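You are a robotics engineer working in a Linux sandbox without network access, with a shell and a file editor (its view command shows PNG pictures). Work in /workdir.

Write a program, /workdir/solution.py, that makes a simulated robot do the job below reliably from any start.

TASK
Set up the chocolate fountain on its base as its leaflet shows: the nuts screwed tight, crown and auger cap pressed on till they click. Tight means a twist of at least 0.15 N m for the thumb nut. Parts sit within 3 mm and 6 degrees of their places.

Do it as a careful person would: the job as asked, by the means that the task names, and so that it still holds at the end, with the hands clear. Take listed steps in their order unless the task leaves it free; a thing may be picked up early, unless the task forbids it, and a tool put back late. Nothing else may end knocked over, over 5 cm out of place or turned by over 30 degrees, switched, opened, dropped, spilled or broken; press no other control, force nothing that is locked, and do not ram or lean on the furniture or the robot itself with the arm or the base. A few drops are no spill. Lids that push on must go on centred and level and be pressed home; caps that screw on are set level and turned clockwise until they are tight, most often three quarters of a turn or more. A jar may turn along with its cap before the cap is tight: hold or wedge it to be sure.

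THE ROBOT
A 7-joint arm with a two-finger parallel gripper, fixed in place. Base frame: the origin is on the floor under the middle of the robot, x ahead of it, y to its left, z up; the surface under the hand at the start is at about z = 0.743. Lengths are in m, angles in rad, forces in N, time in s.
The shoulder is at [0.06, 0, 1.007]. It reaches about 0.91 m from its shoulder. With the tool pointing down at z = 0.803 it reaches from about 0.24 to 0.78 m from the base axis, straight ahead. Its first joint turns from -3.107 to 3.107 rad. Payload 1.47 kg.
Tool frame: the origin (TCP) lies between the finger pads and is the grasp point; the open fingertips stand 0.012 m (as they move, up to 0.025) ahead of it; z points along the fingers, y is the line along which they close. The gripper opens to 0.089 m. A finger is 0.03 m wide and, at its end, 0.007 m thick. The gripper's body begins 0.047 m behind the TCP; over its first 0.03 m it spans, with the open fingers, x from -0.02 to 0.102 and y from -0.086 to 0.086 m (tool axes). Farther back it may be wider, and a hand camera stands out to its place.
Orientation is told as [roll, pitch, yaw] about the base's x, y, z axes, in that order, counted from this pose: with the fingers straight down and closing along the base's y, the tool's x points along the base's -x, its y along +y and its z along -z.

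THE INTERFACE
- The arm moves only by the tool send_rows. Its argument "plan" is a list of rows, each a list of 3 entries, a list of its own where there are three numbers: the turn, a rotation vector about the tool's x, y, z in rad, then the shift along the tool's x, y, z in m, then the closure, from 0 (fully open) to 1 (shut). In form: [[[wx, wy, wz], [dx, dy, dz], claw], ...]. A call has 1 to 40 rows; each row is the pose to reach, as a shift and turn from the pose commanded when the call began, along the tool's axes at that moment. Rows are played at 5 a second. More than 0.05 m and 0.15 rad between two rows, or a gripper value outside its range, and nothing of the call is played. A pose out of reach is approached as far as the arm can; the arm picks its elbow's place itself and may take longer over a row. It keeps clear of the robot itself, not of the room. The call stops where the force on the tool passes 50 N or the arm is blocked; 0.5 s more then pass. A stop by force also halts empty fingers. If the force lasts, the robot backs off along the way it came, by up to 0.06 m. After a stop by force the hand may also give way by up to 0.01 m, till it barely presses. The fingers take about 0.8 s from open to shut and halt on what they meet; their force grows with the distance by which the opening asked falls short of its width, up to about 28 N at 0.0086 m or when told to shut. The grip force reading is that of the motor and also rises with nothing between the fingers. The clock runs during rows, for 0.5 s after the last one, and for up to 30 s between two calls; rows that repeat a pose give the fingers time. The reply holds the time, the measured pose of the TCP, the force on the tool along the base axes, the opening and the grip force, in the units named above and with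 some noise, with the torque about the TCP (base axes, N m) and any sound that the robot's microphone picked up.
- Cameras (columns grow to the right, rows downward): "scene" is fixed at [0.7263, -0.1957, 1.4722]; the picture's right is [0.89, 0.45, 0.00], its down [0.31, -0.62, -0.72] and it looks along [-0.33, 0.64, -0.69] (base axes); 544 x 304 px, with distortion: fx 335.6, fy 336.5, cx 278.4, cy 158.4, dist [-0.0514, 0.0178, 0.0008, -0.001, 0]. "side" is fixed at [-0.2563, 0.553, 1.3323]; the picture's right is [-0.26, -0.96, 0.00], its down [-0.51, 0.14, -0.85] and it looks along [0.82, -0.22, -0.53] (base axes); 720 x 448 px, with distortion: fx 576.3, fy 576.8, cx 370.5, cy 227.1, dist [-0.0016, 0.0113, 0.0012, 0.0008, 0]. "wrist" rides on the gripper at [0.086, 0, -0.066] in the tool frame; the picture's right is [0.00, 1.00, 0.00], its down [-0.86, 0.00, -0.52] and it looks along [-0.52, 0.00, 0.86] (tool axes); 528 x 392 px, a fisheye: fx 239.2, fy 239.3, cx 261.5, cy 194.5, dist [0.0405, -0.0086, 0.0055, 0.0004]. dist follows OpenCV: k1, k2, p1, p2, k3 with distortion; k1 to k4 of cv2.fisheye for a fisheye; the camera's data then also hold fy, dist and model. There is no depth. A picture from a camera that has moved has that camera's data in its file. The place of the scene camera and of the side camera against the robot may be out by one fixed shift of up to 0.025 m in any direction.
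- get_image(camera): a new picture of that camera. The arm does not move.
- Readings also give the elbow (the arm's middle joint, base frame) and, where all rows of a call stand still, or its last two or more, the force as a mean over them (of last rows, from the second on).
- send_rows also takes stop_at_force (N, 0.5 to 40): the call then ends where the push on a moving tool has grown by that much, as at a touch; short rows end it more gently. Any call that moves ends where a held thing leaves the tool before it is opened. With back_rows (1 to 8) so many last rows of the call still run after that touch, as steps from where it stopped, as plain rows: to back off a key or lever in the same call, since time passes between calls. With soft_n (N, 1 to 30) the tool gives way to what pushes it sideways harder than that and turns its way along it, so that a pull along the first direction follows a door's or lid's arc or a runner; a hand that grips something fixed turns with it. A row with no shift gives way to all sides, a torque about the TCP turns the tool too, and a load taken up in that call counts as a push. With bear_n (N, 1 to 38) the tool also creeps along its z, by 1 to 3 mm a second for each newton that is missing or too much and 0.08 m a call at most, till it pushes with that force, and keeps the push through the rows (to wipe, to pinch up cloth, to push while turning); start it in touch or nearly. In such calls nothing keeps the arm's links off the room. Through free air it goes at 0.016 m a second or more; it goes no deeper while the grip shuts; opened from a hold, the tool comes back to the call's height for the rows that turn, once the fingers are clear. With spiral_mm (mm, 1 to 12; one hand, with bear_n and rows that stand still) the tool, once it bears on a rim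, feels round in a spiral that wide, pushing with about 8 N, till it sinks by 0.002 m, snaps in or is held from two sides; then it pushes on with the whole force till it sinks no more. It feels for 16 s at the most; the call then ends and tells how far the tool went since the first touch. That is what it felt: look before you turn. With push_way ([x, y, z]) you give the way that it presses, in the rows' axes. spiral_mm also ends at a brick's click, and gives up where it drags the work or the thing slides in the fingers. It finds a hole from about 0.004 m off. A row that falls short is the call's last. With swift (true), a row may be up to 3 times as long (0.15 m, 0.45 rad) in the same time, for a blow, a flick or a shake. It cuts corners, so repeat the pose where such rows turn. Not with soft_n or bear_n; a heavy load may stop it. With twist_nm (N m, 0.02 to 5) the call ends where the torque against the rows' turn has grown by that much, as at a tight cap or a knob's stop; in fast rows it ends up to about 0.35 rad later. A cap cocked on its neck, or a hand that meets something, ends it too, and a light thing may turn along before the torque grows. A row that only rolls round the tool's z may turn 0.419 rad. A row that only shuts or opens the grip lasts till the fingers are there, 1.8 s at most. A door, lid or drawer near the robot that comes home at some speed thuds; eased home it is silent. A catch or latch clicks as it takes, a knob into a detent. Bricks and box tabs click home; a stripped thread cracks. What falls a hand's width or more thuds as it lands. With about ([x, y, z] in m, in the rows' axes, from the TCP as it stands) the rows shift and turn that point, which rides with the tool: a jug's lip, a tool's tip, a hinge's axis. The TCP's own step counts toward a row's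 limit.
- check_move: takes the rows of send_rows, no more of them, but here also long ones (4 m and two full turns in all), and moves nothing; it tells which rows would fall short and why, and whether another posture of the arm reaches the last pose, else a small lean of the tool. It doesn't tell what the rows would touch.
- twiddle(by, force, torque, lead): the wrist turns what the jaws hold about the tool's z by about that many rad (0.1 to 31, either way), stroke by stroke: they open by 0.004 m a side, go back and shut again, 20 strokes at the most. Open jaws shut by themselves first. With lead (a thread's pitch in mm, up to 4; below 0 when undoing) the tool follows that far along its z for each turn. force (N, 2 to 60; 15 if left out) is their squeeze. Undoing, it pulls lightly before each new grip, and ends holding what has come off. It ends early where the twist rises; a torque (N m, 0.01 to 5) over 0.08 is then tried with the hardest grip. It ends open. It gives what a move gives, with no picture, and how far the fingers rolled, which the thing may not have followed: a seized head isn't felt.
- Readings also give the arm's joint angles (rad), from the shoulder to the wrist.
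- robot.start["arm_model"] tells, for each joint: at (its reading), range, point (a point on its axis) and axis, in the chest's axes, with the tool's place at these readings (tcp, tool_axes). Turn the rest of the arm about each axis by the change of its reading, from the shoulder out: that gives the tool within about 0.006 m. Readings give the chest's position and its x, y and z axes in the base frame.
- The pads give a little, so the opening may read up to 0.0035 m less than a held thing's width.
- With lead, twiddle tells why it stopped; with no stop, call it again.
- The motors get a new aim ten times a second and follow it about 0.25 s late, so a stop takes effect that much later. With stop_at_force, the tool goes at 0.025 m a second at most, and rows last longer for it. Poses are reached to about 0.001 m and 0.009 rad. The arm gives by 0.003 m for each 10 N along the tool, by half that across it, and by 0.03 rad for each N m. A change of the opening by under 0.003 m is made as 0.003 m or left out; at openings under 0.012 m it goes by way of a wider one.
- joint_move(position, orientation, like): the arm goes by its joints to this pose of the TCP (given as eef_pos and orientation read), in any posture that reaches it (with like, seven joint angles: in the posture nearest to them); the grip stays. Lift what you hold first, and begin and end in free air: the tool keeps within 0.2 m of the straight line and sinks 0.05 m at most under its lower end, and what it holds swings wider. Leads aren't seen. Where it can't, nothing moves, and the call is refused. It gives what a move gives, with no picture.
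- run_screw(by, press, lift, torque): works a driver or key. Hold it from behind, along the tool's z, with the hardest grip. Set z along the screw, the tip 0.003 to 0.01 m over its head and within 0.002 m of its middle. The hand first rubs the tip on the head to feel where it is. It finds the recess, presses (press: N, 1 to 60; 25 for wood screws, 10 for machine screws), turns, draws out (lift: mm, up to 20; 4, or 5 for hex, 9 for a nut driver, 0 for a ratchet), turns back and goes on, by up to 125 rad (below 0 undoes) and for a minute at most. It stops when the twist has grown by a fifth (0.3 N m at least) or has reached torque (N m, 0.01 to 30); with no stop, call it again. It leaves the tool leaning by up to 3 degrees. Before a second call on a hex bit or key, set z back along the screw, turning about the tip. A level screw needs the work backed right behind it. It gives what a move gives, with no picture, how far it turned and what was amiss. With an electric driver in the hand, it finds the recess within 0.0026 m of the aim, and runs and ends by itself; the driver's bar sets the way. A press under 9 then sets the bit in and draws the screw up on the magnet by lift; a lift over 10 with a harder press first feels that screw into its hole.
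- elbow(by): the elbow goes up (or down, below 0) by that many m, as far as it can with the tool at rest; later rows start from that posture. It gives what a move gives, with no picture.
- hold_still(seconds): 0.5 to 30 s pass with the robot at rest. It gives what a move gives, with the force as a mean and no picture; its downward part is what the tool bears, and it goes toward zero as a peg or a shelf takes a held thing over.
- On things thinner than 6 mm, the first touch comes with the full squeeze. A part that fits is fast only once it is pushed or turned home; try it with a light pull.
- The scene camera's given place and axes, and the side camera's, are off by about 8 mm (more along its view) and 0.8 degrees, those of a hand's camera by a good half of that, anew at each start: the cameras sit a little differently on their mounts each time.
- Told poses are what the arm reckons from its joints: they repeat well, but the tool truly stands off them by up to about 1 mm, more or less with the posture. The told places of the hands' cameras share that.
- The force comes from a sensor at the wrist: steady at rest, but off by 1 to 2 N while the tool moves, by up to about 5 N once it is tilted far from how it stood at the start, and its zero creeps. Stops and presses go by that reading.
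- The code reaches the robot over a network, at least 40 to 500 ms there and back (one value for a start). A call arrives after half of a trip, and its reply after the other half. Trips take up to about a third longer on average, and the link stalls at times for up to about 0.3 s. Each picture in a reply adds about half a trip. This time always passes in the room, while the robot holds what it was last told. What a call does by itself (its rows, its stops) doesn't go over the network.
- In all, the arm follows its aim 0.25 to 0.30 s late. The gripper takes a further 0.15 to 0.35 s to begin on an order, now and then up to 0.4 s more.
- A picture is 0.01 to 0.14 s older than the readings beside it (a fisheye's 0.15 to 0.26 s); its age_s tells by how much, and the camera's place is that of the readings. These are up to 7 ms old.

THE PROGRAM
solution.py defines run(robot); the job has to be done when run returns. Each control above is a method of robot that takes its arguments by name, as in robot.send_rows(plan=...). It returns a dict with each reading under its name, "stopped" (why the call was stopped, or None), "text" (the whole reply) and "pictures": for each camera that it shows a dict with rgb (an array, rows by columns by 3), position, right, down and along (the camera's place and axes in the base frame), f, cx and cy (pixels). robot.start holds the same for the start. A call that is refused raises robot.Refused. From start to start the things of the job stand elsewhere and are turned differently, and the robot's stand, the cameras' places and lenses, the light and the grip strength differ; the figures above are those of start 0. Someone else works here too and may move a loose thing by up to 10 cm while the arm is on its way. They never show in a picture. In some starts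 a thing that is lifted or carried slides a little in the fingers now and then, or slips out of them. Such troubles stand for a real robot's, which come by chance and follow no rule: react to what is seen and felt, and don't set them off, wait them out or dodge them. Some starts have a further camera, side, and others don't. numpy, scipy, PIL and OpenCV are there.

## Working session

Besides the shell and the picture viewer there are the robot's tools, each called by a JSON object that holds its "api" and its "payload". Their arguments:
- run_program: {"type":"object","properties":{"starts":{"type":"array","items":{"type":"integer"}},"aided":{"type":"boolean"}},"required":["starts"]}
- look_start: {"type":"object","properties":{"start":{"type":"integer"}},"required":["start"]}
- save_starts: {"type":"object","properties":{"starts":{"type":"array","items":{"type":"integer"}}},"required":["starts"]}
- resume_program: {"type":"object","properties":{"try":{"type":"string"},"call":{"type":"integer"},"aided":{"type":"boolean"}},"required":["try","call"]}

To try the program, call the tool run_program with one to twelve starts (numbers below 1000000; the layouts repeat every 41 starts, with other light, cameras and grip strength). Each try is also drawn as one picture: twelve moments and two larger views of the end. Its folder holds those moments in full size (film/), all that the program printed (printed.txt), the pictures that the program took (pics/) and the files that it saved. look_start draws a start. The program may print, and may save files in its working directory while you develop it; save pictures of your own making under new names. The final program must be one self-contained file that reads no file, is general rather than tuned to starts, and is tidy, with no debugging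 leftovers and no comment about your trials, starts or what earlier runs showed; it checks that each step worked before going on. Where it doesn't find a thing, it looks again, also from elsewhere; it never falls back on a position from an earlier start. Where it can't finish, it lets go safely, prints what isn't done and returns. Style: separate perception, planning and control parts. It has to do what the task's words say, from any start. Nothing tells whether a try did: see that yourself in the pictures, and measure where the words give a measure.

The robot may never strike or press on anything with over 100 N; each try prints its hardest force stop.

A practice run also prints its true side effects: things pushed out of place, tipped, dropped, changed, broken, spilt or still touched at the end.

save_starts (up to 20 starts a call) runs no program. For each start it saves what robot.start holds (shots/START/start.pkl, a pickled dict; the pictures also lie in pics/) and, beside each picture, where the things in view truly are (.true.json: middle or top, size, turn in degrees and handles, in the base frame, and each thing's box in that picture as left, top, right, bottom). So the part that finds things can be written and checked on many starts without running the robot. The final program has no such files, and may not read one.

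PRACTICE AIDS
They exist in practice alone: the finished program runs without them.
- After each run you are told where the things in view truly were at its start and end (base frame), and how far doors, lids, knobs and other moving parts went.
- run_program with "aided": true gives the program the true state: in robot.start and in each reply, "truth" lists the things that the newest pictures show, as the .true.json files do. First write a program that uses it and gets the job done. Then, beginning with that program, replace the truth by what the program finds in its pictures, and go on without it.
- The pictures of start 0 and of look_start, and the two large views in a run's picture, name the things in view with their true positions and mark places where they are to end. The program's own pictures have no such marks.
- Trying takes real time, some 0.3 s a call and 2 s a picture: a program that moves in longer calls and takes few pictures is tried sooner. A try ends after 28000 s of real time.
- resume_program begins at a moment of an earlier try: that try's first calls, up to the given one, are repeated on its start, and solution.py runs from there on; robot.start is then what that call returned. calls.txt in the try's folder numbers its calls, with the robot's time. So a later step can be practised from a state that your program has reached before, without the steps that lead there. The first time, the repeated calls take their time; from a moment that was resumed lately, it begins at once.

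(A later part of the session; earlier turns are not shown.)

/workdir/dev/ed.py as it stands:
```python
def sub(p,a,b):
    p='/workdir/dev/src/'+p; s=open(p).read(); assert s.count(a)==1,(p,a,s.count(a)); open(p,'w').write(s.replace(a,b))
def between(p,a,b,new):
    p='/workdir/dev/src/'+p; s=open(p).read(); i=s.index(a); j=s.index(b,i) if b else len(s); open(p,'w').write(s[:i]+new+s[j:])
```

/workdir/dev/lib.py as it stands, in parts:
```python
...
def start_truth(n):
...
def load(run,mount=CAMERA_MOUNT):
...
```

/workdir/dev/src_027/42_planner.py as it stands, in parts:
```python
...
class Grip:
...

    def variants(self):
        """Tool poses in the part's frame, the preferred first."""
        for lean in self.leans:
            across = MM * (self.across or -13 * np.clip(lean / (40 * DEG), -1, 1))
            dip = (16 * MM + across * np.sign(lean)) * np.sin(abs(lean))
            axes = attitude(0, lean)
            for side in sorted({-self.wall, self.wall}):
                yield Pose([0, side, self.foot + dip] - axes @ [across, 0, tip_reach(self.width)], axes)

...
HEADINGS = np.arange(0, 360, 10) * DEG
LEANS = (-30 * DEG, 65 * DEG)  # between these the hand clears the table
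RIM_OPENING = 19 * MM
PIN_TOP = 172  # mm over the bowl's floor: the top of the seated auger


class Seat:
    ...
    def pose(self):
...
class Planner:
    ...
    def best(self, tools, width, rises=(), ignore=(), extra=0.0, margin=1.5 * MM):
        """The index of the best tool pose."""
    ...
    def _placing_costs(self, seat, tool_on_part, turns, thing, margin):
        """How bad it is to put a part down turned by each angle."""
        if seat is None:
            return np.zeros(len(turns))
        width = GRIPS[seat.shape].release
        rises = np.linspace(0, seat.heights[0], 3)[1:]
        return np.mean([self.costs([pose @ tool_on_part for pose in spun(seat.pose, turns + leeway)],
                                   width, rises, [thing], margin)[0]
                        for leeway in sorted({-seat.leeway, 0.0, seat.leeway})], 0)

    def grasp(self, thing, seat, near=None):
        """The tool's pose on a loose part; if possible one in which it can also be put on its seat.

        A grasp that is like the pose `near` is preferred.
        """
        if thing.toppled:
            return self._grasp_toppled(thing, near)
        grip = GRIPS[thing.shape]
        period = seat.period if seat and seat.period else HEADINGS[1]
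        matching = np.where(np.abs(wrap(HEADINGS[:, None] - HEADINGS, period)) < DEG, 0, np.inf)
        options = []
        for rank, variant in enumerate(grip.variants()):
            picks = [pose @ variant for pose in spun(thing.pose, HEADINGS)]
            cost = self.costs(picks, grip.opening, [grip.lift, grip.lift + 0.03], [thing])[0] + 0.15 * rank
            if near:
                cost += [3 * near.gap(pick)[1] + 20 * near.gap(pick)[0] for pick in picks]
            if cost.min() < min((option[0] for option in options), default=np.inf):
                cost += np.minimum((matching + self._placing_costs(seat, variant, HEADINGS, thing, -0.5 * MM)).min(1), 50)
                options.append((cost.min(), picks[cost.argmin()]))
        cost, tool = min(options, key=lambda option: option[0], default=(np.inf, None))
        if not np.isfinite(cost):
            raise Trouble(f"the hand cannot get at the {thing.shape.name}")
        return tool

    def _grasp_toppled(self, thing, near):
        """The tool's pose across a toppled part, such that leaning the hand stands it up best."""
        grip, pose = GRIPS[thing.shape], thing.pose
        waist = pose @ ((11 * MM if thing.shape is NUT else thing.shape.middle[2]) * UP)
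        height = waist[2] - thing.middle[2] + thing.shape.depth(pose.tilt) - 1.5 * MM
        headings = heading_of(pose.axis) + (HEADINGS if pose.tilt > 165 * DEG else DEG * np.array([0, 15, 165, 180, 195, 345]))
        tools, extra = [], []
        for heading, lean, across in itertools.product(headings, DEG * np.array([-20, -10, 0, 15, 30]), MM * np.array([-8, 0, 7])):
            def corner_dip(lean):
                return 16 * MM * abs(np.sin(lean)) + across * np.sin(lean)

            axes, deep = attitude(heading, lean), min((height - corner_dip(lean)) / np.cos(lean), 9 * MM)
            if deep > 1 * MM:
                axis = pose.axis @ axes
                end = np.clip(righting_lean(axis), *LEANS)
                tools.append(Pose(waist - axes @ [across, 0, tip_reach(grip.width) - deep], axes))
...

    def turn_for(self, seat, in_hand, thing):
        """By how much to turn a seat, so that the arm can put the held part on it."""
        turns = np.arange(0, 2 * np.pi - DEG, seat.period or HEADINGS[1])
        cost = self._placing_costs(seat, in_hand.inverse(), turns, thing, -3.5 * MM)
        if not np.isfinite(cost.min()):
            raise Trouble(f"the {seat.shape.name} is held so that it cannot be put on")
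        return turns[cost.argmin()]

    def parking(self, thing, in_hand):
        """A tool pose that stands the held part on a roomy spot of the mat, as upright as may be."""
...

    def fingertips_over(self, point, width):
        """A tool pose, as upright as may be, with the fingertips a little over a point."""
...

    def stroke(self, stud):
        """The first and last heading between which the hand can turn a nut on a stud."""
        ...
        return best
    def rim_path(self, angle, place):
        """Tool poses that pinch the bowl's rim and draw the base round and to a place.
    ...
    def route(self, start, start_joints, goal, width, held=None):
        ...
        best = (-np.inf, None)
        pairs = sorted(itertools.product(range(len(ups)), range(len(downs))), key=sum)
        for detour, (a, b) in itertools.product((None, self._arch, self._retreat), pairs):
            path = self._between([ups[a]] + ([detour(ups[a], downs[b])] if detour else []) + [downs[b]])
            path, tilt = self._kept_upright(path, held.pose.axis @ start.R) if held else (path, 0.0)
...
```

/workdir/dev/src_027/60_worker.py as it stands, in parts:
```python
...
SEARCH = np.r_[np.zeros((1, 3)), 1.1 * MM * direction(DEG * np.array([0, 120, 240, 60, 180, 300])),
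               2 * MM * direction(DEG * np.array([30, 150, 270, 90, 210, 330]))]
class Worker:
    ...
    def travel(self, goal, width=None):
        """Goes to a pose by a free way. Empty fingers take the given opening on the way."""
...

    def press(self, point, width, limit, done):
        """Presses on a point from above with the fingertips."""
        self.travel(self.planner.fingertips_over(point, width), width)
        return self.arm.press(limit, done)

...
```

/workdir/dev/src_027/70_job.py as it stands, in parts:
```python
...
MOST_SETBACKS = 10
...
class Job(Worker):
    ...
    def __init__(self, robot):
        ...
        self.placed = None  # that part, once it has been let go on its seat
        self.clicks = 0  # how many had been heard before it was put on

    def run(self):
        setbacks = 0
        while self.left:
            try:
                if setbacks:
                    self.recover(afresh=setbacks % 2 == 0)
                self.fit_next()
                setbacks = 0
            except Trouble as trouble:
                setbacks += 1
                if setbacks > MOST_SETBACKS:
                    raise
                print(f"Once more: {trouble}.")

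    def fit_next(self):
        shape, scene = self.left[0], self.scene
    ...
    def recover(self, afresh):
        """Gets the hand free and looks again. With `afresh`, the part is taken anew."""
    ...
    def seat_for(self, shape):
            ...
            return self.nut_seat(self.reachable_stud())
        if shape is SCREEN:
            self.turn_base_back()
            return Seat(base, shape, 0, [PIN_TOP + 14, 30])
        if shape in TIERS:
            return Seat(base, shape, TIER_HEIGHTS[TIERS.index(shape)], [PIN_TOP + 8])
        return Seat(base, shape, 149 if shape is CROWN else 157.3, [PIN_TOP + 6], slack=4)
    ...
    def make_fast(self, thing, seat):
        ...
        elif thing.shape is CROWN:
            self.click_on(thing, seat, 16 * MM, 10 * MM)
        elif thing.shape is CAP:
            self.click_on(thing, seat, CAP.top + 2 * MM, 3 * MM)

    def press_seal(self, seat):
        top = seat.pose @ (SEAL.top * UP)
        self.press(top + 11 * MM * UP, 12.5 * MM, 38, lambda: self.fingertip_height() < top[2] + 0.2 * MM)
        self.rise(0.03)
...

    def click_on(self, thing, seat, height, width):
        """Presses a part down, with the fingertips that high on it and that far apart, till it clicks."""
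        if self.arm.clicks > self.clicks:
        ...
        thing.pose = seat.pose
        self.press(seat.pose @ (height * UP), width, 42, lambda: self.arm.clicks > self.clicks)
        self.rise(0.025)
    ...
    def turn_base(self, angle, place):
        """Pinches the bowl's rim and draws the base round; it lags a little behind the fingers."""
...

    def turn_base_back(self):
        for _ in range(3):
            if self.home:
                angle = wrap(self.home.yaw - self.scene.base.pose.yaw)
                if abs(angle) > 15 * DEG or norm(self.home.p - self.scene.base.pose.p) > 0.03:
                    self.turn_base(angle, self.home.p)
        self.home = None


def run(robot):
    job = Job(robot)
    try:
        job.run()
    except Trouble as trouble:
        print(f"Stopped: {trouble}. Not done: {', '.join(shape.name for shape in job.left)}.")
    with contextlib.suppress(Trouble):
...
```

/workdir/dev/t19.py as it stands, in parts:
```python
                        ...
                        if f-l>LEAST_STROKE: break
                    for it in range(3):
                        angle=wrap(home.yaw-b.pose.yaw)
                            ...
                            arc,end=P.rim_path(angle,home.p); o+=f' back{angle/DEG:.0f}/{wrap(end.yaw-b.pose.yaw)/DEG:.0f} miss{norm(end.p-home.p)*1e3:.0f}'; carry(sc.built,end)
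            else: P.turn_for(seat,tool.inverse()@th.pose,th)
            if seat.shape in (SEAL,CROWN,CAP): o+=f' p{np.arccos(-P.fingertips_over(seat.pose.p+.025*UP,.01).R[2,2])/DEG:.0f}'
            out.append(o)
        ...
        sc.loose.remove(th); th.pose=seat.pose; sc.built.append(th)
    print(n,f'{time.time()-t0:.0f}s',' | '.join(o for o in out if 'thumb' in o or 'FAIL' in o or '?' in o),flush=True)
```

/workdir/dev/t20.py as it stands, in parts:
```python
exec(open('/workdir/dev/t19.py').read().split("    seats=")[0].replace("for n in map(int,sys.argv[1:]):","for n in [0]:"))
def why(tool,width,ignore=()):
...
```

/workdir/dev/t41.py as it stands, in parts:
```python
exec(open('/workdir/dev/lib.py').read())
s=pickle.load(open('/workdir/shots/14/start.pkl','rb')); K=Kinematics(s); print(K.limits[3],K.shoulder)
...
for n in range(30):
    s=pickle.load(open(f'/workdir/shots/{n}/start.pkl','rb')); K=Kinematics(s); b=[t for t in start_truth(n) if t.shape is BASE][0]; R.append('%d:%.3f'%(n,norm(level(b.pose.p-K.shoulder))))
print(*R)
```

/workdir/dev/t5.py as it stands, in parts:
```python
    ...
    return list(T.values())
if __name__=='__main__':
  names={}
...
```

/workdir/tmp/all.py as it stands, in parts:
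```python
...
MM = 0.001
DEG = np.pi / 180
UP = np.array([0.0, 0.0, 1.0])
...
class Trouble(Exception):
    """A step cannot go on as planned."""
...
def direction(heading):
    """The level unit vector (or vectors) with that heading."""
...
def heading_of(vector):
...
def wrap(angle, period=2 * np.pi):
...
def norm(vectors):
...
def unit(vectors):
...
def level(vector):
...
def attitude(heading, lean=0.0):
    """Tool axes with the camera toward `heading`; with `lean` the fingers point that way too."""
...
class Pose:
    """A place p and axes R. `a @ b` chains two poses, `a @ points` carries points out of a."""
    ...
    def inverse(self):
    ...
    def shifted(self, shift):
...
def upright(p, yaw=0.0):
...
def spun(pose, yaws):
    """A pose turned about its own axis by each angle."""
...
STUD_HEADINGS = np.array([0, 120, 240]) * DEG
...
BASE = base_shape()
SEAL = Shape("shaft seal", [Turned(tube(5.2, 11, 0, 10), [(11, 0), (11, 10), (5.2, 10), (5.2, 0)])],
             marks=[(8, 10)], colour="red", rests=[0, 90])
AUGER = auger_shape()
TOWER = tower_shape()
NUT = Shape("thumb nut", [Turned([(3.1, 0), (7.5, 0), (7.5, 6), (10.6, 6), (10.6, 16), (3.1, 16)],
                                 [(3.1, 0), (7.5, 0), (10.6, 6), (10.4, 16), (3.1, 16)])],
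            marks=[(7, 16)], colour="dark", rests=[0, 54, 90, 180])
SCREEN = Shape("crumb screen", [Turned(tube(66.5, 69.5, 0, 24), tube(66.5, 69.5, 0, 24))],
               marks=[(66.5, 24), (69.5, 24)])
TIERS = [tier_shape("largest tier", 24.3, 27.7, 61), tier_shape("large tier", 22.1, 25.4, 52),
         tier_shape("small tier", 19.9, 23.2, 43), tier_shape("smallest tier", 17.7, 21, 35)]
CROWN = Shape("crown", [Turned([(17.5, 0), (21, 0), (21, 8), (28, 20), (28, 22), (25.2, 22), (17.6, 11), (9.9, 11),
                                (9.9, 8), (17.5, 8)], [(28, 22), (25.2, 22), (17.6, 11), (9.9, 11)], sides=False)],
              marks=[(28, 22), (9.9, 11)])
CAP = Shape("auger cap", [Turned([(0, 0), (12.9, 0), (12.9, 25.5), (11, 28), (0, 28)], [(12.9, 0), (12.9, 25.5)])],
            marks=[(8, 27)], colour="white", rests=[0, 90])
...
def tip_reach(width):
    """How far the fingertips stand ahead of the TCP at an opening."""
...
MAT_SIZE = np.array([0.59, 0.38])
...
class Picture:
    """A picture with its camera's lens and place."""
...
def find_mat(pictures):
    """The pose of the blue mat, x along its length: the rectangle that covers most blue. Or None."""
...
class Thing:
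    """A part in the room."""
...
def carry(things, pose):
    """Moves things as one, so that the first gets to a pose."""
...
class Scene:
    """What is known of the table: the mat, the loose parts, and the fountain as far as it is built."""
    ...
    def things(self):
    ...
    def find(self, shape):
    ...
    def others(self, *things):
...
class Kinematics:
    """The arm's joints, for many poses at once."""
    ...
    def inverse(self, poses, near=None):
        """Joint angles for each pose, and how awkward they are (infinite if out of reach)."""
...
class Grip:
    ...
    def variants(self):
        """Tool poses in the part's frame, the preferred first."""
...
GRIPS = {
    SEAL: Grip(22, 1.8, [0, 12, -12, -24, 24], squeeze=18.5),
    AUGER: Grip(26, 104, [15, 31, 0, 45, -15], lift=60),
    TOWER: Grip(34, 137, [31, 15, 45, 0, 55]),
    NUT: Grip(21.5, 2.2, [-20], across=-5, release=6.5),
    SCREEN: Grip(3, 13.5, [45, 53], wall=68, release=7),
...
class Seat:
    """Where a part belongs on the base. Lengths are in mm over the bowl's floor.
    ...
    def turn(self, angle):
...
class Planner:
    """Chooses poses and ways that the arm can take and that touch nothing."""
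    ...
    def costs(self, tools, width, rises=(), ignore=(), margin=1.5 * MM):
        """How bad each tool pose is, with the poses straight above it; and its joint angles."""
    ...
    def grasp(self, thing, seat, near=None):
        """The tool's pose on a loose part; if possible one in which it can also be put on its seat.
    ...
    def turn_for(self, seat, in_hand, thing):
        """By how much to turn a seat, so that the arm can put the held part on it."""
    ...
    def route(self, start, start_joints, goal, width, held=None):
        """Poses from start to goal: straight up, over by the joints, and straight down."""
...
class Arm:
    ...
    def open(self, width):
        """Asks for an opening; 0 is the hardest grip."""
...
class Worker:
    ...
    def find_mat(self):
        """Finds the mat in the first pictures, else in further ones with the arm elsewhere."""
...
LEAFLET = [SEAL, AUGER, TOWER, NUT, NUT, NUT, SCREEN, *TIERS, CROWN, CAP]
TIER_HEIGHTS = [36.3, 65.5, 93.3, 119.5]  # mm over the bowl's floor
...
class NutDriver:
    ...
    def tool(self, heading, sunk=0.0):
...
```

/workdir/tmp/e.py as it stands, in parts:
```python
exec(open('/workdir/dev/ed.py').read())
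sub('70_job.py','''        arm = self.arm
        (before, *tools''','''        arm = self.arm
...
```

View /workdir/tmp/a.png

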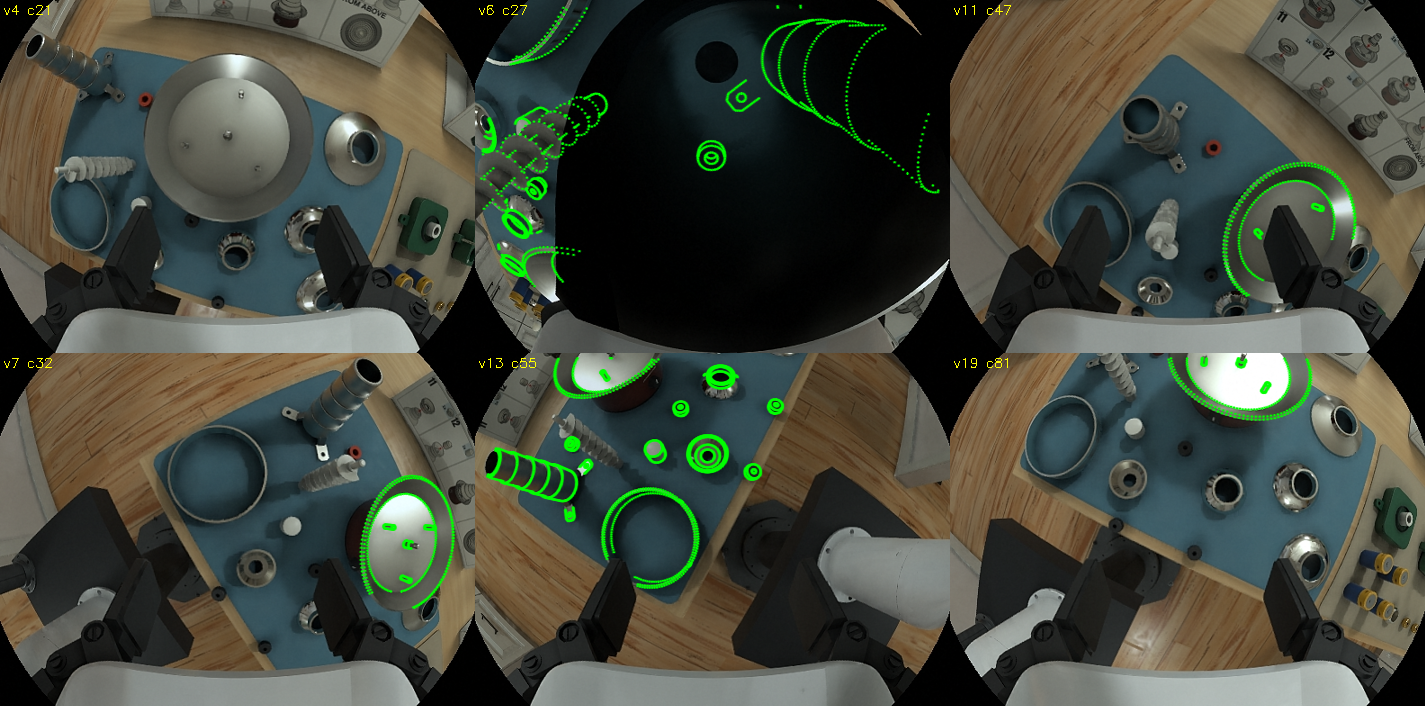

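```bash
cd /workdir; cat > tmp/e1.py <<'EOF'
exec(open('dev/ed.py').read())
between('42_planner.py','    def fingertips_over(','    def stroke(','''    def fingertips_over(self, point, in_funnel=False):
        """A tool pose, as upright as may be, with the fingertips a little over a point.

        A leaning hand stands off, so that its push still goes through the point.
        """
        tools, extra = [], []
        for lean, heading in itertools.product(DEG * np.array([0, 1.5, 3, 5, 10, 15]), HEADINGS):
            axes, off = attitude(heading, lean), 14 * MM * lean if in_funnel else 12 * MM * bool(lean)
            tools.append(Pose(point + 8 * MM * UP - axes @ [-off, 0, tip_reach(PRESS_OPENING)], axes))
            extra.append(lean / DEG)
        return tools[self.best(tools, PRESS_OPENING, extra=np.array(extra), margin=-5 * MM)]

''')
sub('42_planner.py','RIM_OPENING = 19 * MM\n','RIM_OPENING = 19 * MM\nPRESS_OPENING = 12.5 * MM\nUPRIGHT_REACH = 0.657  # how far from the shoulder the hand can stand upright over the fountain\n')
sub('60_worker.py','''    def press(self, point, width, limit, done):
        """Presses on a point from above with the fingertips."""
        self.travel(self.planner.fingertips_over(point, width), width)
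''','''    def press(self, point, limit, done, in_funnel=False):
        """Presses on a point from above with the fingertips."""
        self.travel(self.planner.fingertips_over(point, in_funnel), PRESS_OPENING)
''')
sub('70_job.py','self.click_on(thing, seat, 16 * MM, 10 * MM)','self.click_on(thing, seat, 17 * MM)')
sub('70_job.py','self.click_on(thing, seat, CAP.top + 2 * MM, 3 * MM)','self.click_on(thing, seat, CAP.top + 2 * MM)')
sub('70_job.py','top + 11 * MM * UP, 12.5 * MM, 38,','top + 13 * MM * UP, 38,')
sub('70_job.py','''    def click_on(self, thing, seat, height, width):
        """Presses a part down, with the fingertips that high on it and that far apart, till it clicks."""''','''    def click_on(self, thing, seat, height):
        """Presses a part down, with the fingertips that high on it, till it clicks.

        After a setback the fingertips are set a little elsewhere.
        """''')
sub('70_job.py','''        self.press(seat.pose @ (height * UP), width, 42, lambda: self.arm.clicks > self.clicks)''','''        self.press(seat.pose @ (height * UP + SEARCH[self.setbacks]), 43, lambda: self.arm.clicks > self.clicks,
                   in_funnel=thing.shape is CROWN)''')
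between('70_job.py','    def run(self):','    def fit_next(','''    def run(self):
        while self.left:
            try:
                if self.setbacks:
                    self.recover(afresh=self.setbacks % 2 == 0)
                self.fit_next()
                self.setbacks = 0
            except Trouble as trouble:
                self.setbacks += 1
                if self.setbacks > MOST_SETBACKS:
                    raise
                print(f"Once more: {trouble}.")

''')
sub('70_job.py','''        self.clicks = 0  # how many had been heard before it was put on
''','''        self.clicks = 0  # how many had been heard before it was put on
        self.setbacks = 0  # how often it has gone wrong
''')
between('70_job.py','    def turn_base_back(','def run(robot)','''    def turn_base_back(self):
        """Brings the base back home, or as much nearer as the hand needs to stand upright over it."""
        home, shoulder = self.home, self.arm.kinematics.shoulder
        outward = level(home.p - shoulder)
        nearer = np.clip(norm(outward) - UPRIGHT_REACH, 0, 0.028)
        for _ in range(4):
            base = self.scene.base.pose
            angle = wrap(home.yaw - base.yaw)
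            too_far = norm(level(base.p - shoulder)) > max(norm(outward) - nearer, UPRIGHT_REACH) + 0.01
            if abs(angle) < 15 * DEG and norm(home.p - base.p) < max(0.03, nearer + 0.012) and not too_far:
                return
            self.turn_base(angle, home.p - nearer * unit(outward))


''')
sub('70_job.py','''        if shape is SCREEN:
            self.turn_base_back()
''','''        if shape is SCREEN:
            if self.home:
                self.turn_base_back()
                self.home = None
''')
EOF
python tmp/e1.py; python - <<'EOF'
s=open('/workdir/dev/t19.py').read()
a=s.index("                    for it in range(3):"); b=s.index("            else: P.turn_for")
s=s[:a]+'''                    outward=level(home.p-K.shoulder); nearer=np.clip(norm(outward)-UPRIGHT_REACH,0,0.028)
                    for it in range(4):
                        angle=wrap(home.yaw-b.pose.yaw); too_far=norm(level(b.pose.p-K.shoulder))>max(norm(outward)-nearer,UPRIGHT_REACH)+0.01
                        if abs(angle)<15*DEG and norm(home.p-b.pose.p)<max(0.03,nearer+0.012) and not too_far: break
                        arc,end=P.rim_path(angle,home.p-nearer*unit(outward)); o+=f' back{angle/DEG:.0f}/{wrap(end.yaw-b.pose.yaw)/DEG:.0f} off{norm(end.p-home.p)*1e3:.0f} r{norm(level(end.p-K.shoulder))*1e3:.0f}'; carry(sc.built,end)
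'''+s[b:]
s=s.replace("P.fingertips_over(seat.pose.p+.025*UP,.01).R[2,2])/DEG:.0f}","P.fingertips_over(seat.pose.p+{SEAL:.023,CROWN:.017,CAP:.03}[seat.shape]*UP,seat.shape is CROWN).R[2,2].clip(-1,1))/DEG:.1f}").replace("if 'thumb' in o or","if 'turn' in o or ' p' in o or")
open('/workdir/dev/t19.py','w').write(s)
EOF
(python dev/t19.py 1 6 10 11 12 14 > tmp/o1 2>&1 &  python dev/t19.py 16 17 23 24 29 0 > tmp/o2 2>&1; wait); cat tmp/o1 tmp/o2 | cut -c1-260 | head -30
```

```text
1 9s shaft 12 p0.0 | thumb 20 s0 turn70/55 miss3 az98 s36 turn20/24 miss9 az-127 s64 back-79/-59 off25 r651 back-20/-20 off13 r662 | crown 25 p0.0 | auger 25 p5.0
6 7s shaft 0 p0.0 | thumb 20 s0 turn70/55 miss3 az96 s44 back-55/-55 off3 r659 | crown 25 p0.0 | auger 25 p1.5
10 10s shaft 0 p0.0 | thumb 20 s0 turn70/55 miss29 az-155 s24 turn10/14 miss8 az131 s56 back-69/-51 off33 r651 back-17/-17 off23 r661 | crown 25 p0.0 | auger 25 p5.0
11 10s shaft 0 p0.0 | thumb 20 s0 turn70/41 miss2 az108 s24 turn30/34 miss10 az100 s76 back-75/-56 off23 r669 back-19/-19 off33 r658 | crown 25 p0.0 | auger 25 p1.5
12 9s shaft 0 p0.0 | thumb 20 s0 turn70/55 miss4 az100 s44 back-55/-55 off8 r660 | crown 25 p0.0 | auger 25 p1.5
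14 10s shaft 0 p0.0 | thumb 20 s0 turn-70/-55 miss3 az-99 s36 turn-20/-24 miss9 az116 s64 back79/59 off4 r660 back20/20 off8 r650 | crown 25 p0.0 | auger 25 p0.0
16 10s shaft 0 p0.0 | thumb 20 s0 turn70/55 miss29 az-154 s28 turn10/14 miss8 az131 s60 back-69/-51 off31 r651 back-17/-17 off21 r661 | crown 25 p0.0 | auger 25 p5.0
17 8s shaft 12 p0.0 | thumb 20 s0 turn70/55 miss4 az100 s44 back-55/-55 off8 r660 | crown 25 p0.0 | auger 25 p1.5
23 8s shaft 0 p0.0 | thumb 20 s0 turn70/55 miss3 az96 s44 back-55/-55 off3 r659 | crown 25 p0.0 | auger 25 p1.5
24 8s shaft 12 p0.0 | thumb 20 s0 turn70/55 miss4 az100 s44 back-55/-55 off8 r660 | crown 25 p0.0 | auger 25 p1.5
29 9s shaft 0 p0.0 | thumb 20 s0 turn70/55 miss4 az100 s44 back-55/-55 off8 r660 | crown 25 p0.0 | auger 25 p1.5
0 10s shaft 0 p0.0 | thumb 20 s0 turn-70/-55 miss4 az-100 s40 back55/55 off3 r656 | crown 25 p0.0 | auger 25 p0.0
```

```bash
cd /workdir; cat > dev/t50.py <<'EOF'
# Monte Carlo: does a moved thing block a grasp?   t50 seed count
exec(open('/workdir/dev/lib.py').read())
rng=np.random.default_rng(int(sys.argv[1])); cache={}
def layout(n):
    if n not in cache:
        s=pickle.load(open(f'/workdir/shots/{n}/start.pkl','rb')); K=Kinematics(s); U=[]
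        for t in start_truth(n):
            if not any(norm(t.pose.p-u.pose.p)<0.005 for u in U): U.append(t)
        mat=find_mat([Picture(p) for p in s['pictures'].values()])
        if mat.R[:,1]@(mat.p-K.shoulder)<0: mat=mat@upright([0,0,0],np.pi)
        cache[n]=K,U,mat
    K,U,mat=cache[n]; sc=Scene(); sc.mat=mat; U=[Thing(t.shape,t.pose) for t in U]; sc.built=[t for t in U if t.shape is BASE]; sc.loose=[t for t in U if t.shape is not BASE]
    return K,sc,Planner(K,sc)
def rad(t): return 0.052 if t.shape is TOWER else t.shape.radius
def feasible(P,th,ignore=()):
    g=GRIPS[th.shape]
    for v in g.variants():
        if np.isfinite(P.costs([p@v for p in spun(th.pose,HEADINGS)],g.opening,[g.lift,g.lift+.03],[th,*ignore])[0].min()): return True
    return False
def sample_case():
    n=int(rng.integers(30)); K,sc,P=layout(n); m=sc.loose[rng.integers(len(sc.loose))]
    for _ in range(200):
        p=m.pose.shifted(rng.uniform(.04,.1)*direction(rng.uniform(0,6.3)))
        if (np.abs(sc.mat.inverse()@p.p)[:2]<MAT_SIZE/2-rad(m)*.5).all() and all(norm(level(p.p-o.pose.p))>rad(m)+rad(o)+.006 for o in sc.others(m)): m.pose=p; return n,K,sc,P,m
    return sample_case()
if __name__=='__main__' and len(sys.argv)>2:
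    bad=0; N=int(sys.argv[2])
    for it in range(N):
        n,K,sc,P,m=sample_case(); out=[]
        for shape in LEAFLET:
            ths=sc.find(shape)
            if not ths: continue
            ok=[t for t in ths if norm(t.pose.p-m.pose.p)>.2 or feasible(P,t)]; th=(ok or ths)[0]
            if not ok: out.append(shape.name+' blocked by '+','.join(o.shape.name for o in sc.others(th) if norm(level(o.pose.p-th.pose.p))<.2 and feasible(P,th,[o])))
            sc.loose.remove(th)
            if th is m: break
        if out: bad+=1; print(it,n,'moved',m.shape.name,out,flush=True)
    print(bad,'of',N)
EOF
(timeout 550 python dev/t50.py 1 300 > tmp/o1 2>&1 & timeout 550 python dev/t50.py 2 300 > tmp/o2 2>&1; wait); cat tmp/o1 tmp/o2 | cut -c1-150 | head -70
```

```text
21 23 moved shaft seal ['shaft seal blocked by base']
151 2 moved tower ['shaft seal blocked by base,tower']
276 22 moved shaft seal ['shaft seal blocked by base,auger']
3 of 300
28 16 moved thumb nut ['thumb nut blocked by base']
64 16 moved small tier ['thumb nut blocked by base,small tier']
106 24 moved crumb screen ['shaft seal blocked by auger,crumb screen']
141 21 moved crown ['thumb nut blocked by crumb screen,crown']
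196 24 moved shaft seal ['shaft seal blocked by base,auger']
211 24 moved shaft seal ['shaft seal blocked by auger,tower']
220 6 moved thumb nut ['thumb nut blocked by crown,auger cap']
280 25 moved shaft seal ['shaft seal blocked by base,auger']
8 of 300
```

```bash
cd /workdir; cat > tmp/e2.py <<'EOF'
exec(open('dev/ed.py').read())
sub('42_planner.py','''    def variants(self):
        """Tool poses in the part's frame, the preferred first."""
        for lean in self.leans:
''','''    def variants(self, leans=None):
        """Tool poses in the part's frame, the preferred first."""
        for lean in self.leans if leans is None else leans:
''')
sub('42_planner.py','''LEANS = (-30 * DEG, 65 * DEG)  # between these the hand clears the table
''','''LEANS = (-30 * DEG, 65 * DEG)  # between these the hand clears the table
SPARE_LEANS = DEG * np.array([0, 15, -10, 30, -28, 42, 55])  # for parts that are hemmed in
''')
EOF
python tmp/e2.py; sed -i 's/for v in g.variants():/for v in [*g.variants(),*g.variants(SPARE_LEANS)]:/' dev/t50.py
(timeout 550 python dev/t50.py 1 400 > tmp/o1 2>&1 & timeout 550 python dev/t50.py 2 400 > tmp/o2 2>&1; wait); cat tmp/o1 tmp/o2 | cut -c1-150 | head -70
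```

```text
151 2 moved tower ['shaft seal blocked by base,tower']
276 22 moved shaft seal ['shaft seal blocked by base,auger,tower']
300 20 moved auger ['shaft seal blocked by auger']
316 22 moved auger ['shaft seal blocked by base,auger,tower']
331 22 moved auger ['shaft seal blocked by base,auger,tower']
351 25 moved auger ['shaft seal blocked by base,auger,crown']
378 22 moved shaft seal ['shaft seal blocked by base,auger']
7 of 400
28 16 moved thumb nut ['thumb nut blocked by base']
106 24 moved crumb screen ['shaft seal blocked by auger,crumb screen']
196 24 moved shaft seal ['shaft seal blocked by base,auger']
211 24 moved shaft seal ['shaft seal blocked by auger,tower']
4 of 400
```

```bash
cd /workdir; cat > dev/t51.py <<'EOF'
# offline: carry routes for all parts (rows, height of the part over what is needed)
sys_argv=__import__('sys').argv; A=sys_argv[1:]; sys_argv[1:]=['0']
exec(open('/workdir/dev/t50.py').read())
tot=[]
for n in map(int,A):
    K,sc,P=layout(n); b=sc.base; out=[]
    seats=[Seat(b,SEAL,0,[30]),Seat(b,AUGER,10,[30],leeway=42*DEG),Seat(b,TOWER,0,[180,25],period=120*DEG)]+[Seat(b,NUT,4,[23],stud=a) for a in STUD_HEADINGS[[1,2,0]]]+[Seat(b,SCREEN,0,[186,30])]+[Seat(b,t,TIER_HEIGHTS[k],[180]) for k,t in enumerate(TIERS)]+[Seat(b,CROWN,149,[178]),Seat(b,CAP,157,[178])]
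    for seat in seats:
        th=(sc.find(seat.shape) or [None])[0]
        if th is None: sc.built.append(Thing(seat.shape,seat.pose)); continue
        if seat.shape is not NUT:
            t0=time.time(); tool=P.grasp(th,seat); t1=time.time()-t0; ih=tool.inverse()@th.pose; g=GRIPS[th.shape]; sc.loose.remove(th); th.pose=th.pose.shifted(g.lift*UP); tool=tool.shifted(g.lift*UP)
            seat.turn(P.turn_for(seat,ih,th)); goal=seat.pose.shifted(seat.heights[0]*UP)@ih.inverse()
            r=P.route(tool,K.inverse([tool])[0][0],goal,g.width,th); over=max((p@ih).p[2] for p in r)-(goal@ih).p[2]
            out.append(f'{seat.shape.name[:7]} {len(r)}/{over*1e3:.0f}'); tot.append((len(r),over*1e3,t1,max((p@ih).tilt for p in r)/DEG))
        else: sc.loose.remove(th)
        th.pose=seat.pose; sc.built.append(th)
    print(n,' | '.join(out),flush=True)
tot=np.array(tot); print('mean',tot.mean(0),'max',tot.max(0),'over>60:',(tot[:,1]>60).mean())
EOF
(python dev/t51.py 0 1 2 3 4 5 6 7 8 9 10 11 12 13 14 > tmp/o1 2>&1 & python dev/t51.py 15 16 17 18 19 20 21 22 23 24 25 26 27 28 29 > tmp/o2 2>&1; wait); cat tmp/o1 tmp/o2 | cut -c1-190 | head -40
```

```text
0 shaft s 20/128 | auger 8/20 | tower 14/90 | crumb s 13/50 | largest 35/232 | large t 36/231 | small t 39/39 | smalles 31/140 | crown 22/140 | auger c 26/140
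1 shaft s 14/78 | auger 24/140 | tower 13/50 | crumb s 41/223 | largest 15/90 | large t 37/231 | small t 12/50 | smalles 19/190 | crown 23/140 | auger c 23/90
2 shaft s 28/28 | auger 23/90 | tower 19/90 | crumb s 60/50 | largest 15/50 | large t 60/69 | small t 13/50 | smalles 43/50 | crown 24/140 | auger c 29/90
3 shaft s 48/90 | auger 24/140 | tower 16/50 | crumb s 53/190 | largest 37/232 | large t 16/90 | small t 13/50 | smalles 14/50 | crown 22/140 | auger c 29/140
4 shaft s 10/28 | auger 26/50 | tower 12/20 | crumb s 56/140 | largest 39/232 | large t 64/69 | small t 13/50 | smalles 12/21 | crown 19/140 | auger c 24/140
5 shaft s 23/140 | auger 27/50 | tower 23/140 | crumb s 58/90 | largest 36/232 | large t 15/50 | small t 45/39 | smalles 13/50 | crown 15/50 | auger c 25/140
6 shaft s 14/50 | auger 27/50 | tower 16/90 | crumb s 55/90 | largest 16/90 | large t 39/231 | small t 14/90 | smalles 27/140 | crown 16/90 | auger c 26/140
7 shaft s 10/23 | auger 26/50 | tower 12/40 | crumb s 53/140 | largest 39/232 | large t 64/69 | small t 53/39 | smalles 13/20 | crown 16/90 | auger c 29/90
8 shaft s 14/128 | auger 27/50 | tower 14/40 | crumb s 52/140 | largest 40/232 | large t 64/69 | small t 54/50 | smalles 46/50 | crown 23/140 | auger c 22/90
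9 shaft s 11/31 | auger 24/140 | tower 30/140 | crumb s 53/190 | largest 15/50 | large t 63/69 | small t 49/39 | smalles 44/28 | crown 21/140 | auger c 17/50
10 shaft s 17/90 | auger 27/50 | tower 14/50 | crumb s 51/90 | largest 15/90 | large t 36/231 | small t 28/230 | smalles 18/190 | crown 17/90 | auger c 26/140
11 shaft s 12/29 | auger 23/90 | tower 14/50 | crumb s 41/223 | largest 31/69 | large t 16/90 | small t 29/230 | smalles 18/140 | crown 26/140 | auger c 16/90
12 shaft s 11/22 | auger 24/140 | tower 21/41 | crumb s 55/90 | largest 34/232 | large t 15/50 | small t 13/50 | smalles 21/190 | crown 18/90 | auger c 28/140
13 shaft s 19/28 | auger 27/50 | tower 38/140 | crumb s 62/101 | largest 36/232 | large t 14/50 | small t 12/50 | smalles 43/50 | crown 16/90 | auger c 24/140
14 shaft s 29/28 | auger 8/20 | tower 14/90 | crumb s 42/224 | largest 16/90 | large t 14/50 | small t 12/50 | smalles 20/190 | crown 19/90 | auger c 27/140
mean [ 27.07 102.08   0.41   5.7 ] max [ 64.   232.33   1.91   8.01] over>60: 0.6266666666666667
15 shaft s 23/90 | auger 24/140 | tower 23/111 | crumb s 56/90 | largest 13/90 | large t 40/231 | small t 13/50 | smalles 12/50 | crown 46/20 | auger c 28/140
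16 shaft s 37/21 | auger 23/140 | tower 24/41 | crumb s 41/223 | largest 13/50 | large t 36/231 | small t 28/230 | smalles 19/190 | crown 17/90 | auger c 19/90
17 shaft s 22/90 | auger 24/140 | tower 14/90 | crumb s 54/90 | largest 35/232 | large t 14/50 | small t 12/50 | smalles 17/140 | crown 17/90 | auger c 21/90
18 shaft s 9/34 | auger 24/140 | tower 24/140 | crumb s 59/50 | largest 37/232 | large t 45/231 | small t 12/50 | smalles 43/50 | crown 18/50 | auger c 20/90
19 shaft s 25/28 | auger 24/90 | tower 21/41 | crumb s 53/84 | largest 14/50 | large t 40/231 | small t 13/50 | smalles 12/50 | crown 26/140 | auger c 20/90
20 shaft s 41/36 | auger 26/48 | tower 40/110 | crumb s 58/140 | largest 17/50 | large t 15/50 | small t 13/50 | smalles 12/50 | crown 21/140 | auger c 29/90
21 shaft s 45/89 | auger 25/50 | tower 25/140 | crumb s 62/143 | largest 14/90 | large t 16/50 | small t 60/88 | smalles 44/50 | crown 27/50 | auger c 29/90
22 shaft s 31/28 | auger 26/48 | tower 26/140 | crumb s 59/50 | largest 36/232 | large t 16/90 | small t 12/50 | smalles 43/50 | crown 18/90 | auger c 14/90
23 shaft s 22/28 | auger 27/50 | tower 19/90 | crumb s 53/90 | largest 15/90 | large t 56/69 | small t 14/90 | smalles 31/190 | crown 23/140 | auger c 22/190
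24 shaft s 13/128 | auger 24/140 | tower 13/40 | crumb s 53/90 | largest 39/232 | large t 15/50 | small t 32/230 | smalles 18/140 | crown 26/140 | auger c 22/190
25 shaft s 18/28 | auger 23/140 | tower 20/90 | crumb s 58/90 | largest 37/232 | large t 15/50 | small t 45/39 | smalles 39/50 | crown 25/140 | auger c 28/140
26 shaft s 10/33 | auger 24/140 | tower 21/140 | crumb s 61/50 | largest 15/90 | large t 44/231 | small t 14/90 | smalles 12/20 | crown 43/50 | auger c 29/140
27 shaft s 11/50 | auger 24/140 | tower 26/140 | crumb s 62/50 | largest 17/90 | large t 60/69 | small t 14/90 | smalles 14/50 | crown 20/140 | auger c 21/90
28 shaft s 16/28 | auger 26/50 | tower 13/40 | crumb s 53/140 | largest 39/232 | large t 64/69 | small t 54/50 | smalles 13/22 | crown 23/190 | auger c 21/140
29 shaft s 23/29 | auger 24/140 | tower 13/90 | crumb s 53/90 | largest 35/232 | large t 14/50 | small t 12/50 | smalles 17/140 | crown 25/90 | auger c 22/90
mean [ 27.67 100.25   0.43   5.76] max [ 64.   232.3    1.81   8.01] over>60: 0.6266666666666667
```

```bash
cd /workdir; cat > tmp/e3.py <<'EOF'
exec(open('dev/ed.py').read())
between('42_planner.py','    def grasp(self','    def _grasp_toppled(','''    def _swing_costs(self, picks, places):
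        """How bad it is to turn the hand between each tool pose of one list and each of another."""
        before, after = (np.array([wrap(heading_of(tool.R[:, 1]) + np.pi / 2 - self.kinematics.outward(tool.p))
                                   for tool in tools]) for tools in (picks, places))
        return (0.1 + 0.5 * np.sin(picks[0].tilt)) * np.abs(before[:, None] - after)

    def grasp(self, thing, seat=None, near=None):
        """The tool's pose on a loose part; if possible one in which it can also be put on its seat.

        A grasp that is like the pose `near` is preferred.
        """
        if thing.toppled:
            return self._grasp_toppled(thing, near)
        grip = GRIPS[thing.shape]
        period = seat.period if seat and seat.period else HEADINGS[1]
        matching = np.where(np.abs(wrap(HEADINGS[:, None] - HEADINGS, period)) < DEG, 0, np.inf)
        least, tool = np.inf, None
        for handicap, leans in ((0, grip.leans), (20, SPARE_LEANS)):
            for rank, variant in enumerate(grip.variants(leans) if least > handicap else ()):
                picks = [pose @ variant for pose in spun(thing.pose, HEADINGS)]
                cost = self.costs(picks, grip.opening, [grip.lift, grip.lift + 0.03], [thing])[0] + handicap + 0.15 * rank
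                if near:
                    cost += [3 * near.gap(pick)[1] + 20 * near.gap(pick)[0] for pick in picks]
                if seat and cost.min() < least:
                    swings = self._swing_costs(picks, [pose @ variant for pose in spun(seat.pose, HEADINGS)])
                    placing = self._placing_costs(seat, variant, HEADINGS, thing, -0.5 * MM)
                    cost += np.minimum((matching + swings + placing).min(1), 50)
                if cost.min() < least:
                    least, tool = cost.min(), picks[cost.argmin()]
        if not tool:
            raise Trouble(f"the hand cannot get at the {thing.shape.name}")
        return tool

    def can_take(self, thing):
        try:
            self.grasp(thing)
        except Trouble:
            return False
        return True

    def first_to_take(self, things):
        """One of the things that the hand can get at, else a neighbour that hems the first one in."""
        for thing in filter(self.can_take, things):
            return thing
        loose = self.scene.loose
        near = [other for other in loose if other not in things and norm(other.pose.p - things[0].pose.p) < 0.2]
        options = []
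        for other in filter(self.can_take, near):
            self.scene.loose = [thing for thing in loose if thing is not other]
            gap = norm(other.pose.p - things[0].pose.p) - other.shape.radius - 0.3 * other.shape.top
            options.append((not self.can_take(things[0]), other.shape is AUGER, gap, other))
            self.scene.loose = loose
        return min(options, key=lambda option: option[:3])[3] if options else things[0]

''')
sub('42_planner.py','''        if seat is None:
            return np.zeros(len(turns))
''','')
between('42_planner.py','    def turn_for(','    def parking(','''    def turn_for(self, seat, in_hand, thing):
        """By how much to turn a seat, so that the arm can put the held part on it; None if it cannot."""
        turns, tool = np.arange(0, 2 * np.pi - DEG, seat.period or HEADINGS[1]), in_hand.inverse()
        cost = self._placing_costs(seat, tool, turns, thing, -3.5 * MM)
        cost += self._swing_costs([thing.pose @ tool], [pose @ tool for pose in spun(seat.pose, turns)])[0]
        return turns[cost.argmin()] if np.isfinite(cost.min()) else None

''')
sub('42_planner.py','''        pairs = sorted(itertools.product(range(len(ups)), range(len(downs))), key=sum)
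''','''        pairs = sorted(itertools.product(range(len(ups)), range(len(downs))),
                       key=lambda pair: max(start.p[2] + rises[pair[0]], goal.p[2] + rises[pair[1]]) + 0.004 * sum(pair))
''')
EOF
python tmp/e3.py; (python dev/t51.py 0 1 2 3 4 5 6 7 8 9 10 11 12 13 14 > tmp/o1 2>&1 & python dev/t51.py 15 16 17 18 19 20 21 22 23 24 25 26 27 28 29 > tmp/o2 2>&1; wait); cat tmp/o1 tmp/o2 | cut -c1-190 | head -40
```

```text
0 shaft s 12/78 | auger 8/20 | tower 13/50 | crumb s 14/20 | largest 13/28 | large t 15/20 | small t 12/28 | smalles 13/22 | crown 12/20 | auger c 15/21
1 shaft s 14/78 | auger 8/20 | tower 13/50 | crumb s 14/20 | largest 12/20 | large t 15/20 | small t 12/20 | smalles 11/20 | crown 13/22 | auger c 14/20
2 shaft s 7/28 | auger 9/21 | tower 13/20 | crumb s 14/20 | largest 13/28 | large t 16/20 | small t 12/20 | smalles 14/24 | crown 13/20 | auger c 14/20
3 shaft s 11/28 | auger 8/21 | tower 16/50 | crumb s 16/21 | largest 13/31 | large t 14/20 | small t 12/20 | smalles 12/20 | crown 12/21 | auger c 13/20
4 shaft s 10/28 | auger 8/20 | tower 12/20 | crumb s 15/20 | largest 12/20 | large t 15/20 | small t 13/28 | smalles 12/20 | crown 11/20 | auger c 12/23
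5 shaft s 11/23 | auger 8/20 | tower 14/28 | crumb s 14/20 | largest 13/28 | large t 15/20 | small t 11/20 | smalles 12/20 | crown 11/20 | auger c 14/23
6 shaft s 10/28 | auger 8/20 | tower 15/50 | crumb s 14/20 | largest 13/29 | large t 15/20 | small t 12/28 | smalles 11/20 | crown 12/21 | auger c 15/20
7 shaft s 10/23 | auger 8/20 | tower 12/40 | crumb s 15/20 | largest 13/20 | large t 15/20 | small t 12/28 | smalles 12/20 | crown 11/20 | auger c 15/20
8 shaft s 13/78 | auger 8/20 | tower 17/28 | crumb s 15/20 | largest 12/20 | large t 15/20 | small t 12/28 | smalles 11/20 | crown 14/20 | auger c 12/20
9 shaft s 8/31 | auger 8/21 | tower 14/50 | crumb s 15/21 | largest 12/20 | large t 15/20 | small t 12/28 | smalles 12/20 | crown 11/20 | auger c 14/50
10 shaft s 11/29 | auger 8/20 | tower 14/50 | crumb s 15/20 | largest 13/30 | large t 14/20 | small t 12/28 | smalles 11/20 | crown 12/20 | auger c 14/24
11 shaft s 12/29 | auger 8/21 | tower 14/50 | crumb s 14/20 | largest 13/31 | large t 15/20 | small t 12/28 | smalles 11/20 | crown 13/23 | auger c 14/20
12 shaft s 11/22 | auger 8/20 | tower 14/50 | crumb s 14/20 | largest 13/31 | large t 15/20 | small t 13/28 | smalles 12/20 | crown 12/20 | auger c 14/20
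13 shaft s 7/28 | auger 8/20 | tower 19/28 | crumb s 14/20 | largest 12/20 | large t 15/20 | small t 12/28 | smalles 11/20 | crown 11/20 | auger c 12/20
14 shaft s 12/50 | auger 8/20 | tower 13/50 | crumb s 14/20 | largest 13/20 | large t 14/20 | small t 13/28 | smalles 13/21 | crown 12/20 | auger c 12/21
mean [12.45 25.47  0.45  0.27] max [19.   78.    1.89  4.81] over>60: 0.02
15 shaft s 13/28 | auger 8/20 | tower 12/28 | crumb s 14/21 | largest 12/28 | large t 15/20 | small t 12/20 | smalles 12/20 | crown 11/20 | auger c 14/20
16 shaft s 11/21 | auger 8/20 | tower 13/28 | crumb s 14/20 | largest 12/20 | large t 14/20 | small t 12/28 | smalles 11/20 | crown 12/20 | auger c 14/30
17 shaft s 13/27 | auger 8/20 | tower 14/90 | crumb s 13/20 | largest 12/20 | large t 15/20 | small t 12/28 | smalles 11/20 | crown 12/21 | auger c 14/20
18 shaft s 9/33 | auger 8/20 | tower 13/50 | crumb s 14/20 | largest 13/28 | large t 15/20 | small t 12/20 | smalles 11/20 | crown 11/20 | auger c 14/20
19 shaft s 8/28 | auger 9/19 | tower 12/29 | crumb s 17/21 | largest 12/20 | large t 16/20 | small t 13/28 | smalles 12/20 | crown 16/22 | auger c 14/20
20 shaft s 8/30 | auger 8/20 | tower 13/40 | crumb s 15/20 | largest 13/29 | large t 15/20 | small t 12/20 | smalles 12/20 | crown 12/22 | auger c 14/20
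21 shaft s 13/73 | auger 8/22 | tower 13/28 | crumb s 16/20 | largest 13/28 | large t 17/20 | small t 14/20 | smalles 12/20 | crown 11/20 | auger c 15/20
22 shaft s 7/28 | auger 7/20 | tower 13/28 | crumb s 14/20 | largest 13/20 | large t 15/20 | small t 13/28 | smalles 12/20 | crown 12/20 | auger c 12/50
23 shaft s 8/28 | auger 8/20 | tower 19/50 | crumb s 14/20 | largest 12/20 | large t 15/20 | small t 12/20 | smalles 12/20 | crown 14/20 | auger c 12/20
24 shaft s 12/90 | auger 8/20 | tower 13/40 | crumb s 14/20 | largest 13/20 | large t 15/20 | small t 13/20 | smalles 11/20 | crown 14/26 | auger c 12/30
25 shaft s 7/28 | auger 8/20 | tower 13/28 | crumb s 14/20 | largest 13/28 | large t 15/20 | small t 12/28 | smalles 12/20 | crown 13/25 | auger c 13/20
26 shaft s 8/29 | auger 8/20 | tower 14/50 | crumb s 14/20 | largest 12/20 | large t 15/20 | small t 13/28 | smalles 12/20 | crown 11/20 | auger c 13/20
27 shaft s 11/24 | auger 8/20 | tower 13/50 | crumb s 15/20 | largest 13/28 | large t 15/20 | small t 13/28 | smalles 12/21 | crown 12/21 | auger c 15/20
28 shaft s 7/28 | auger 8/20 | tower 13/40 | crumb s 15/20 | largest 13/29 | large t 15/20 | small t 12/28 | smalles 11/20 | crown 13/20 | auger c 11/20
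29 shaft s 9/29 | auger 8/20 | tower 13/90 | crumb s 14/20 | largest 13/28 | large t 14/20 | small t 12/50 | smalles 11/20 | crown 14/20 | auger c 14/20
mean [12.31 25.49  0.46  0.26] max [19.   90.    2.06  5.89] over>60: 0.02666666666666667
```

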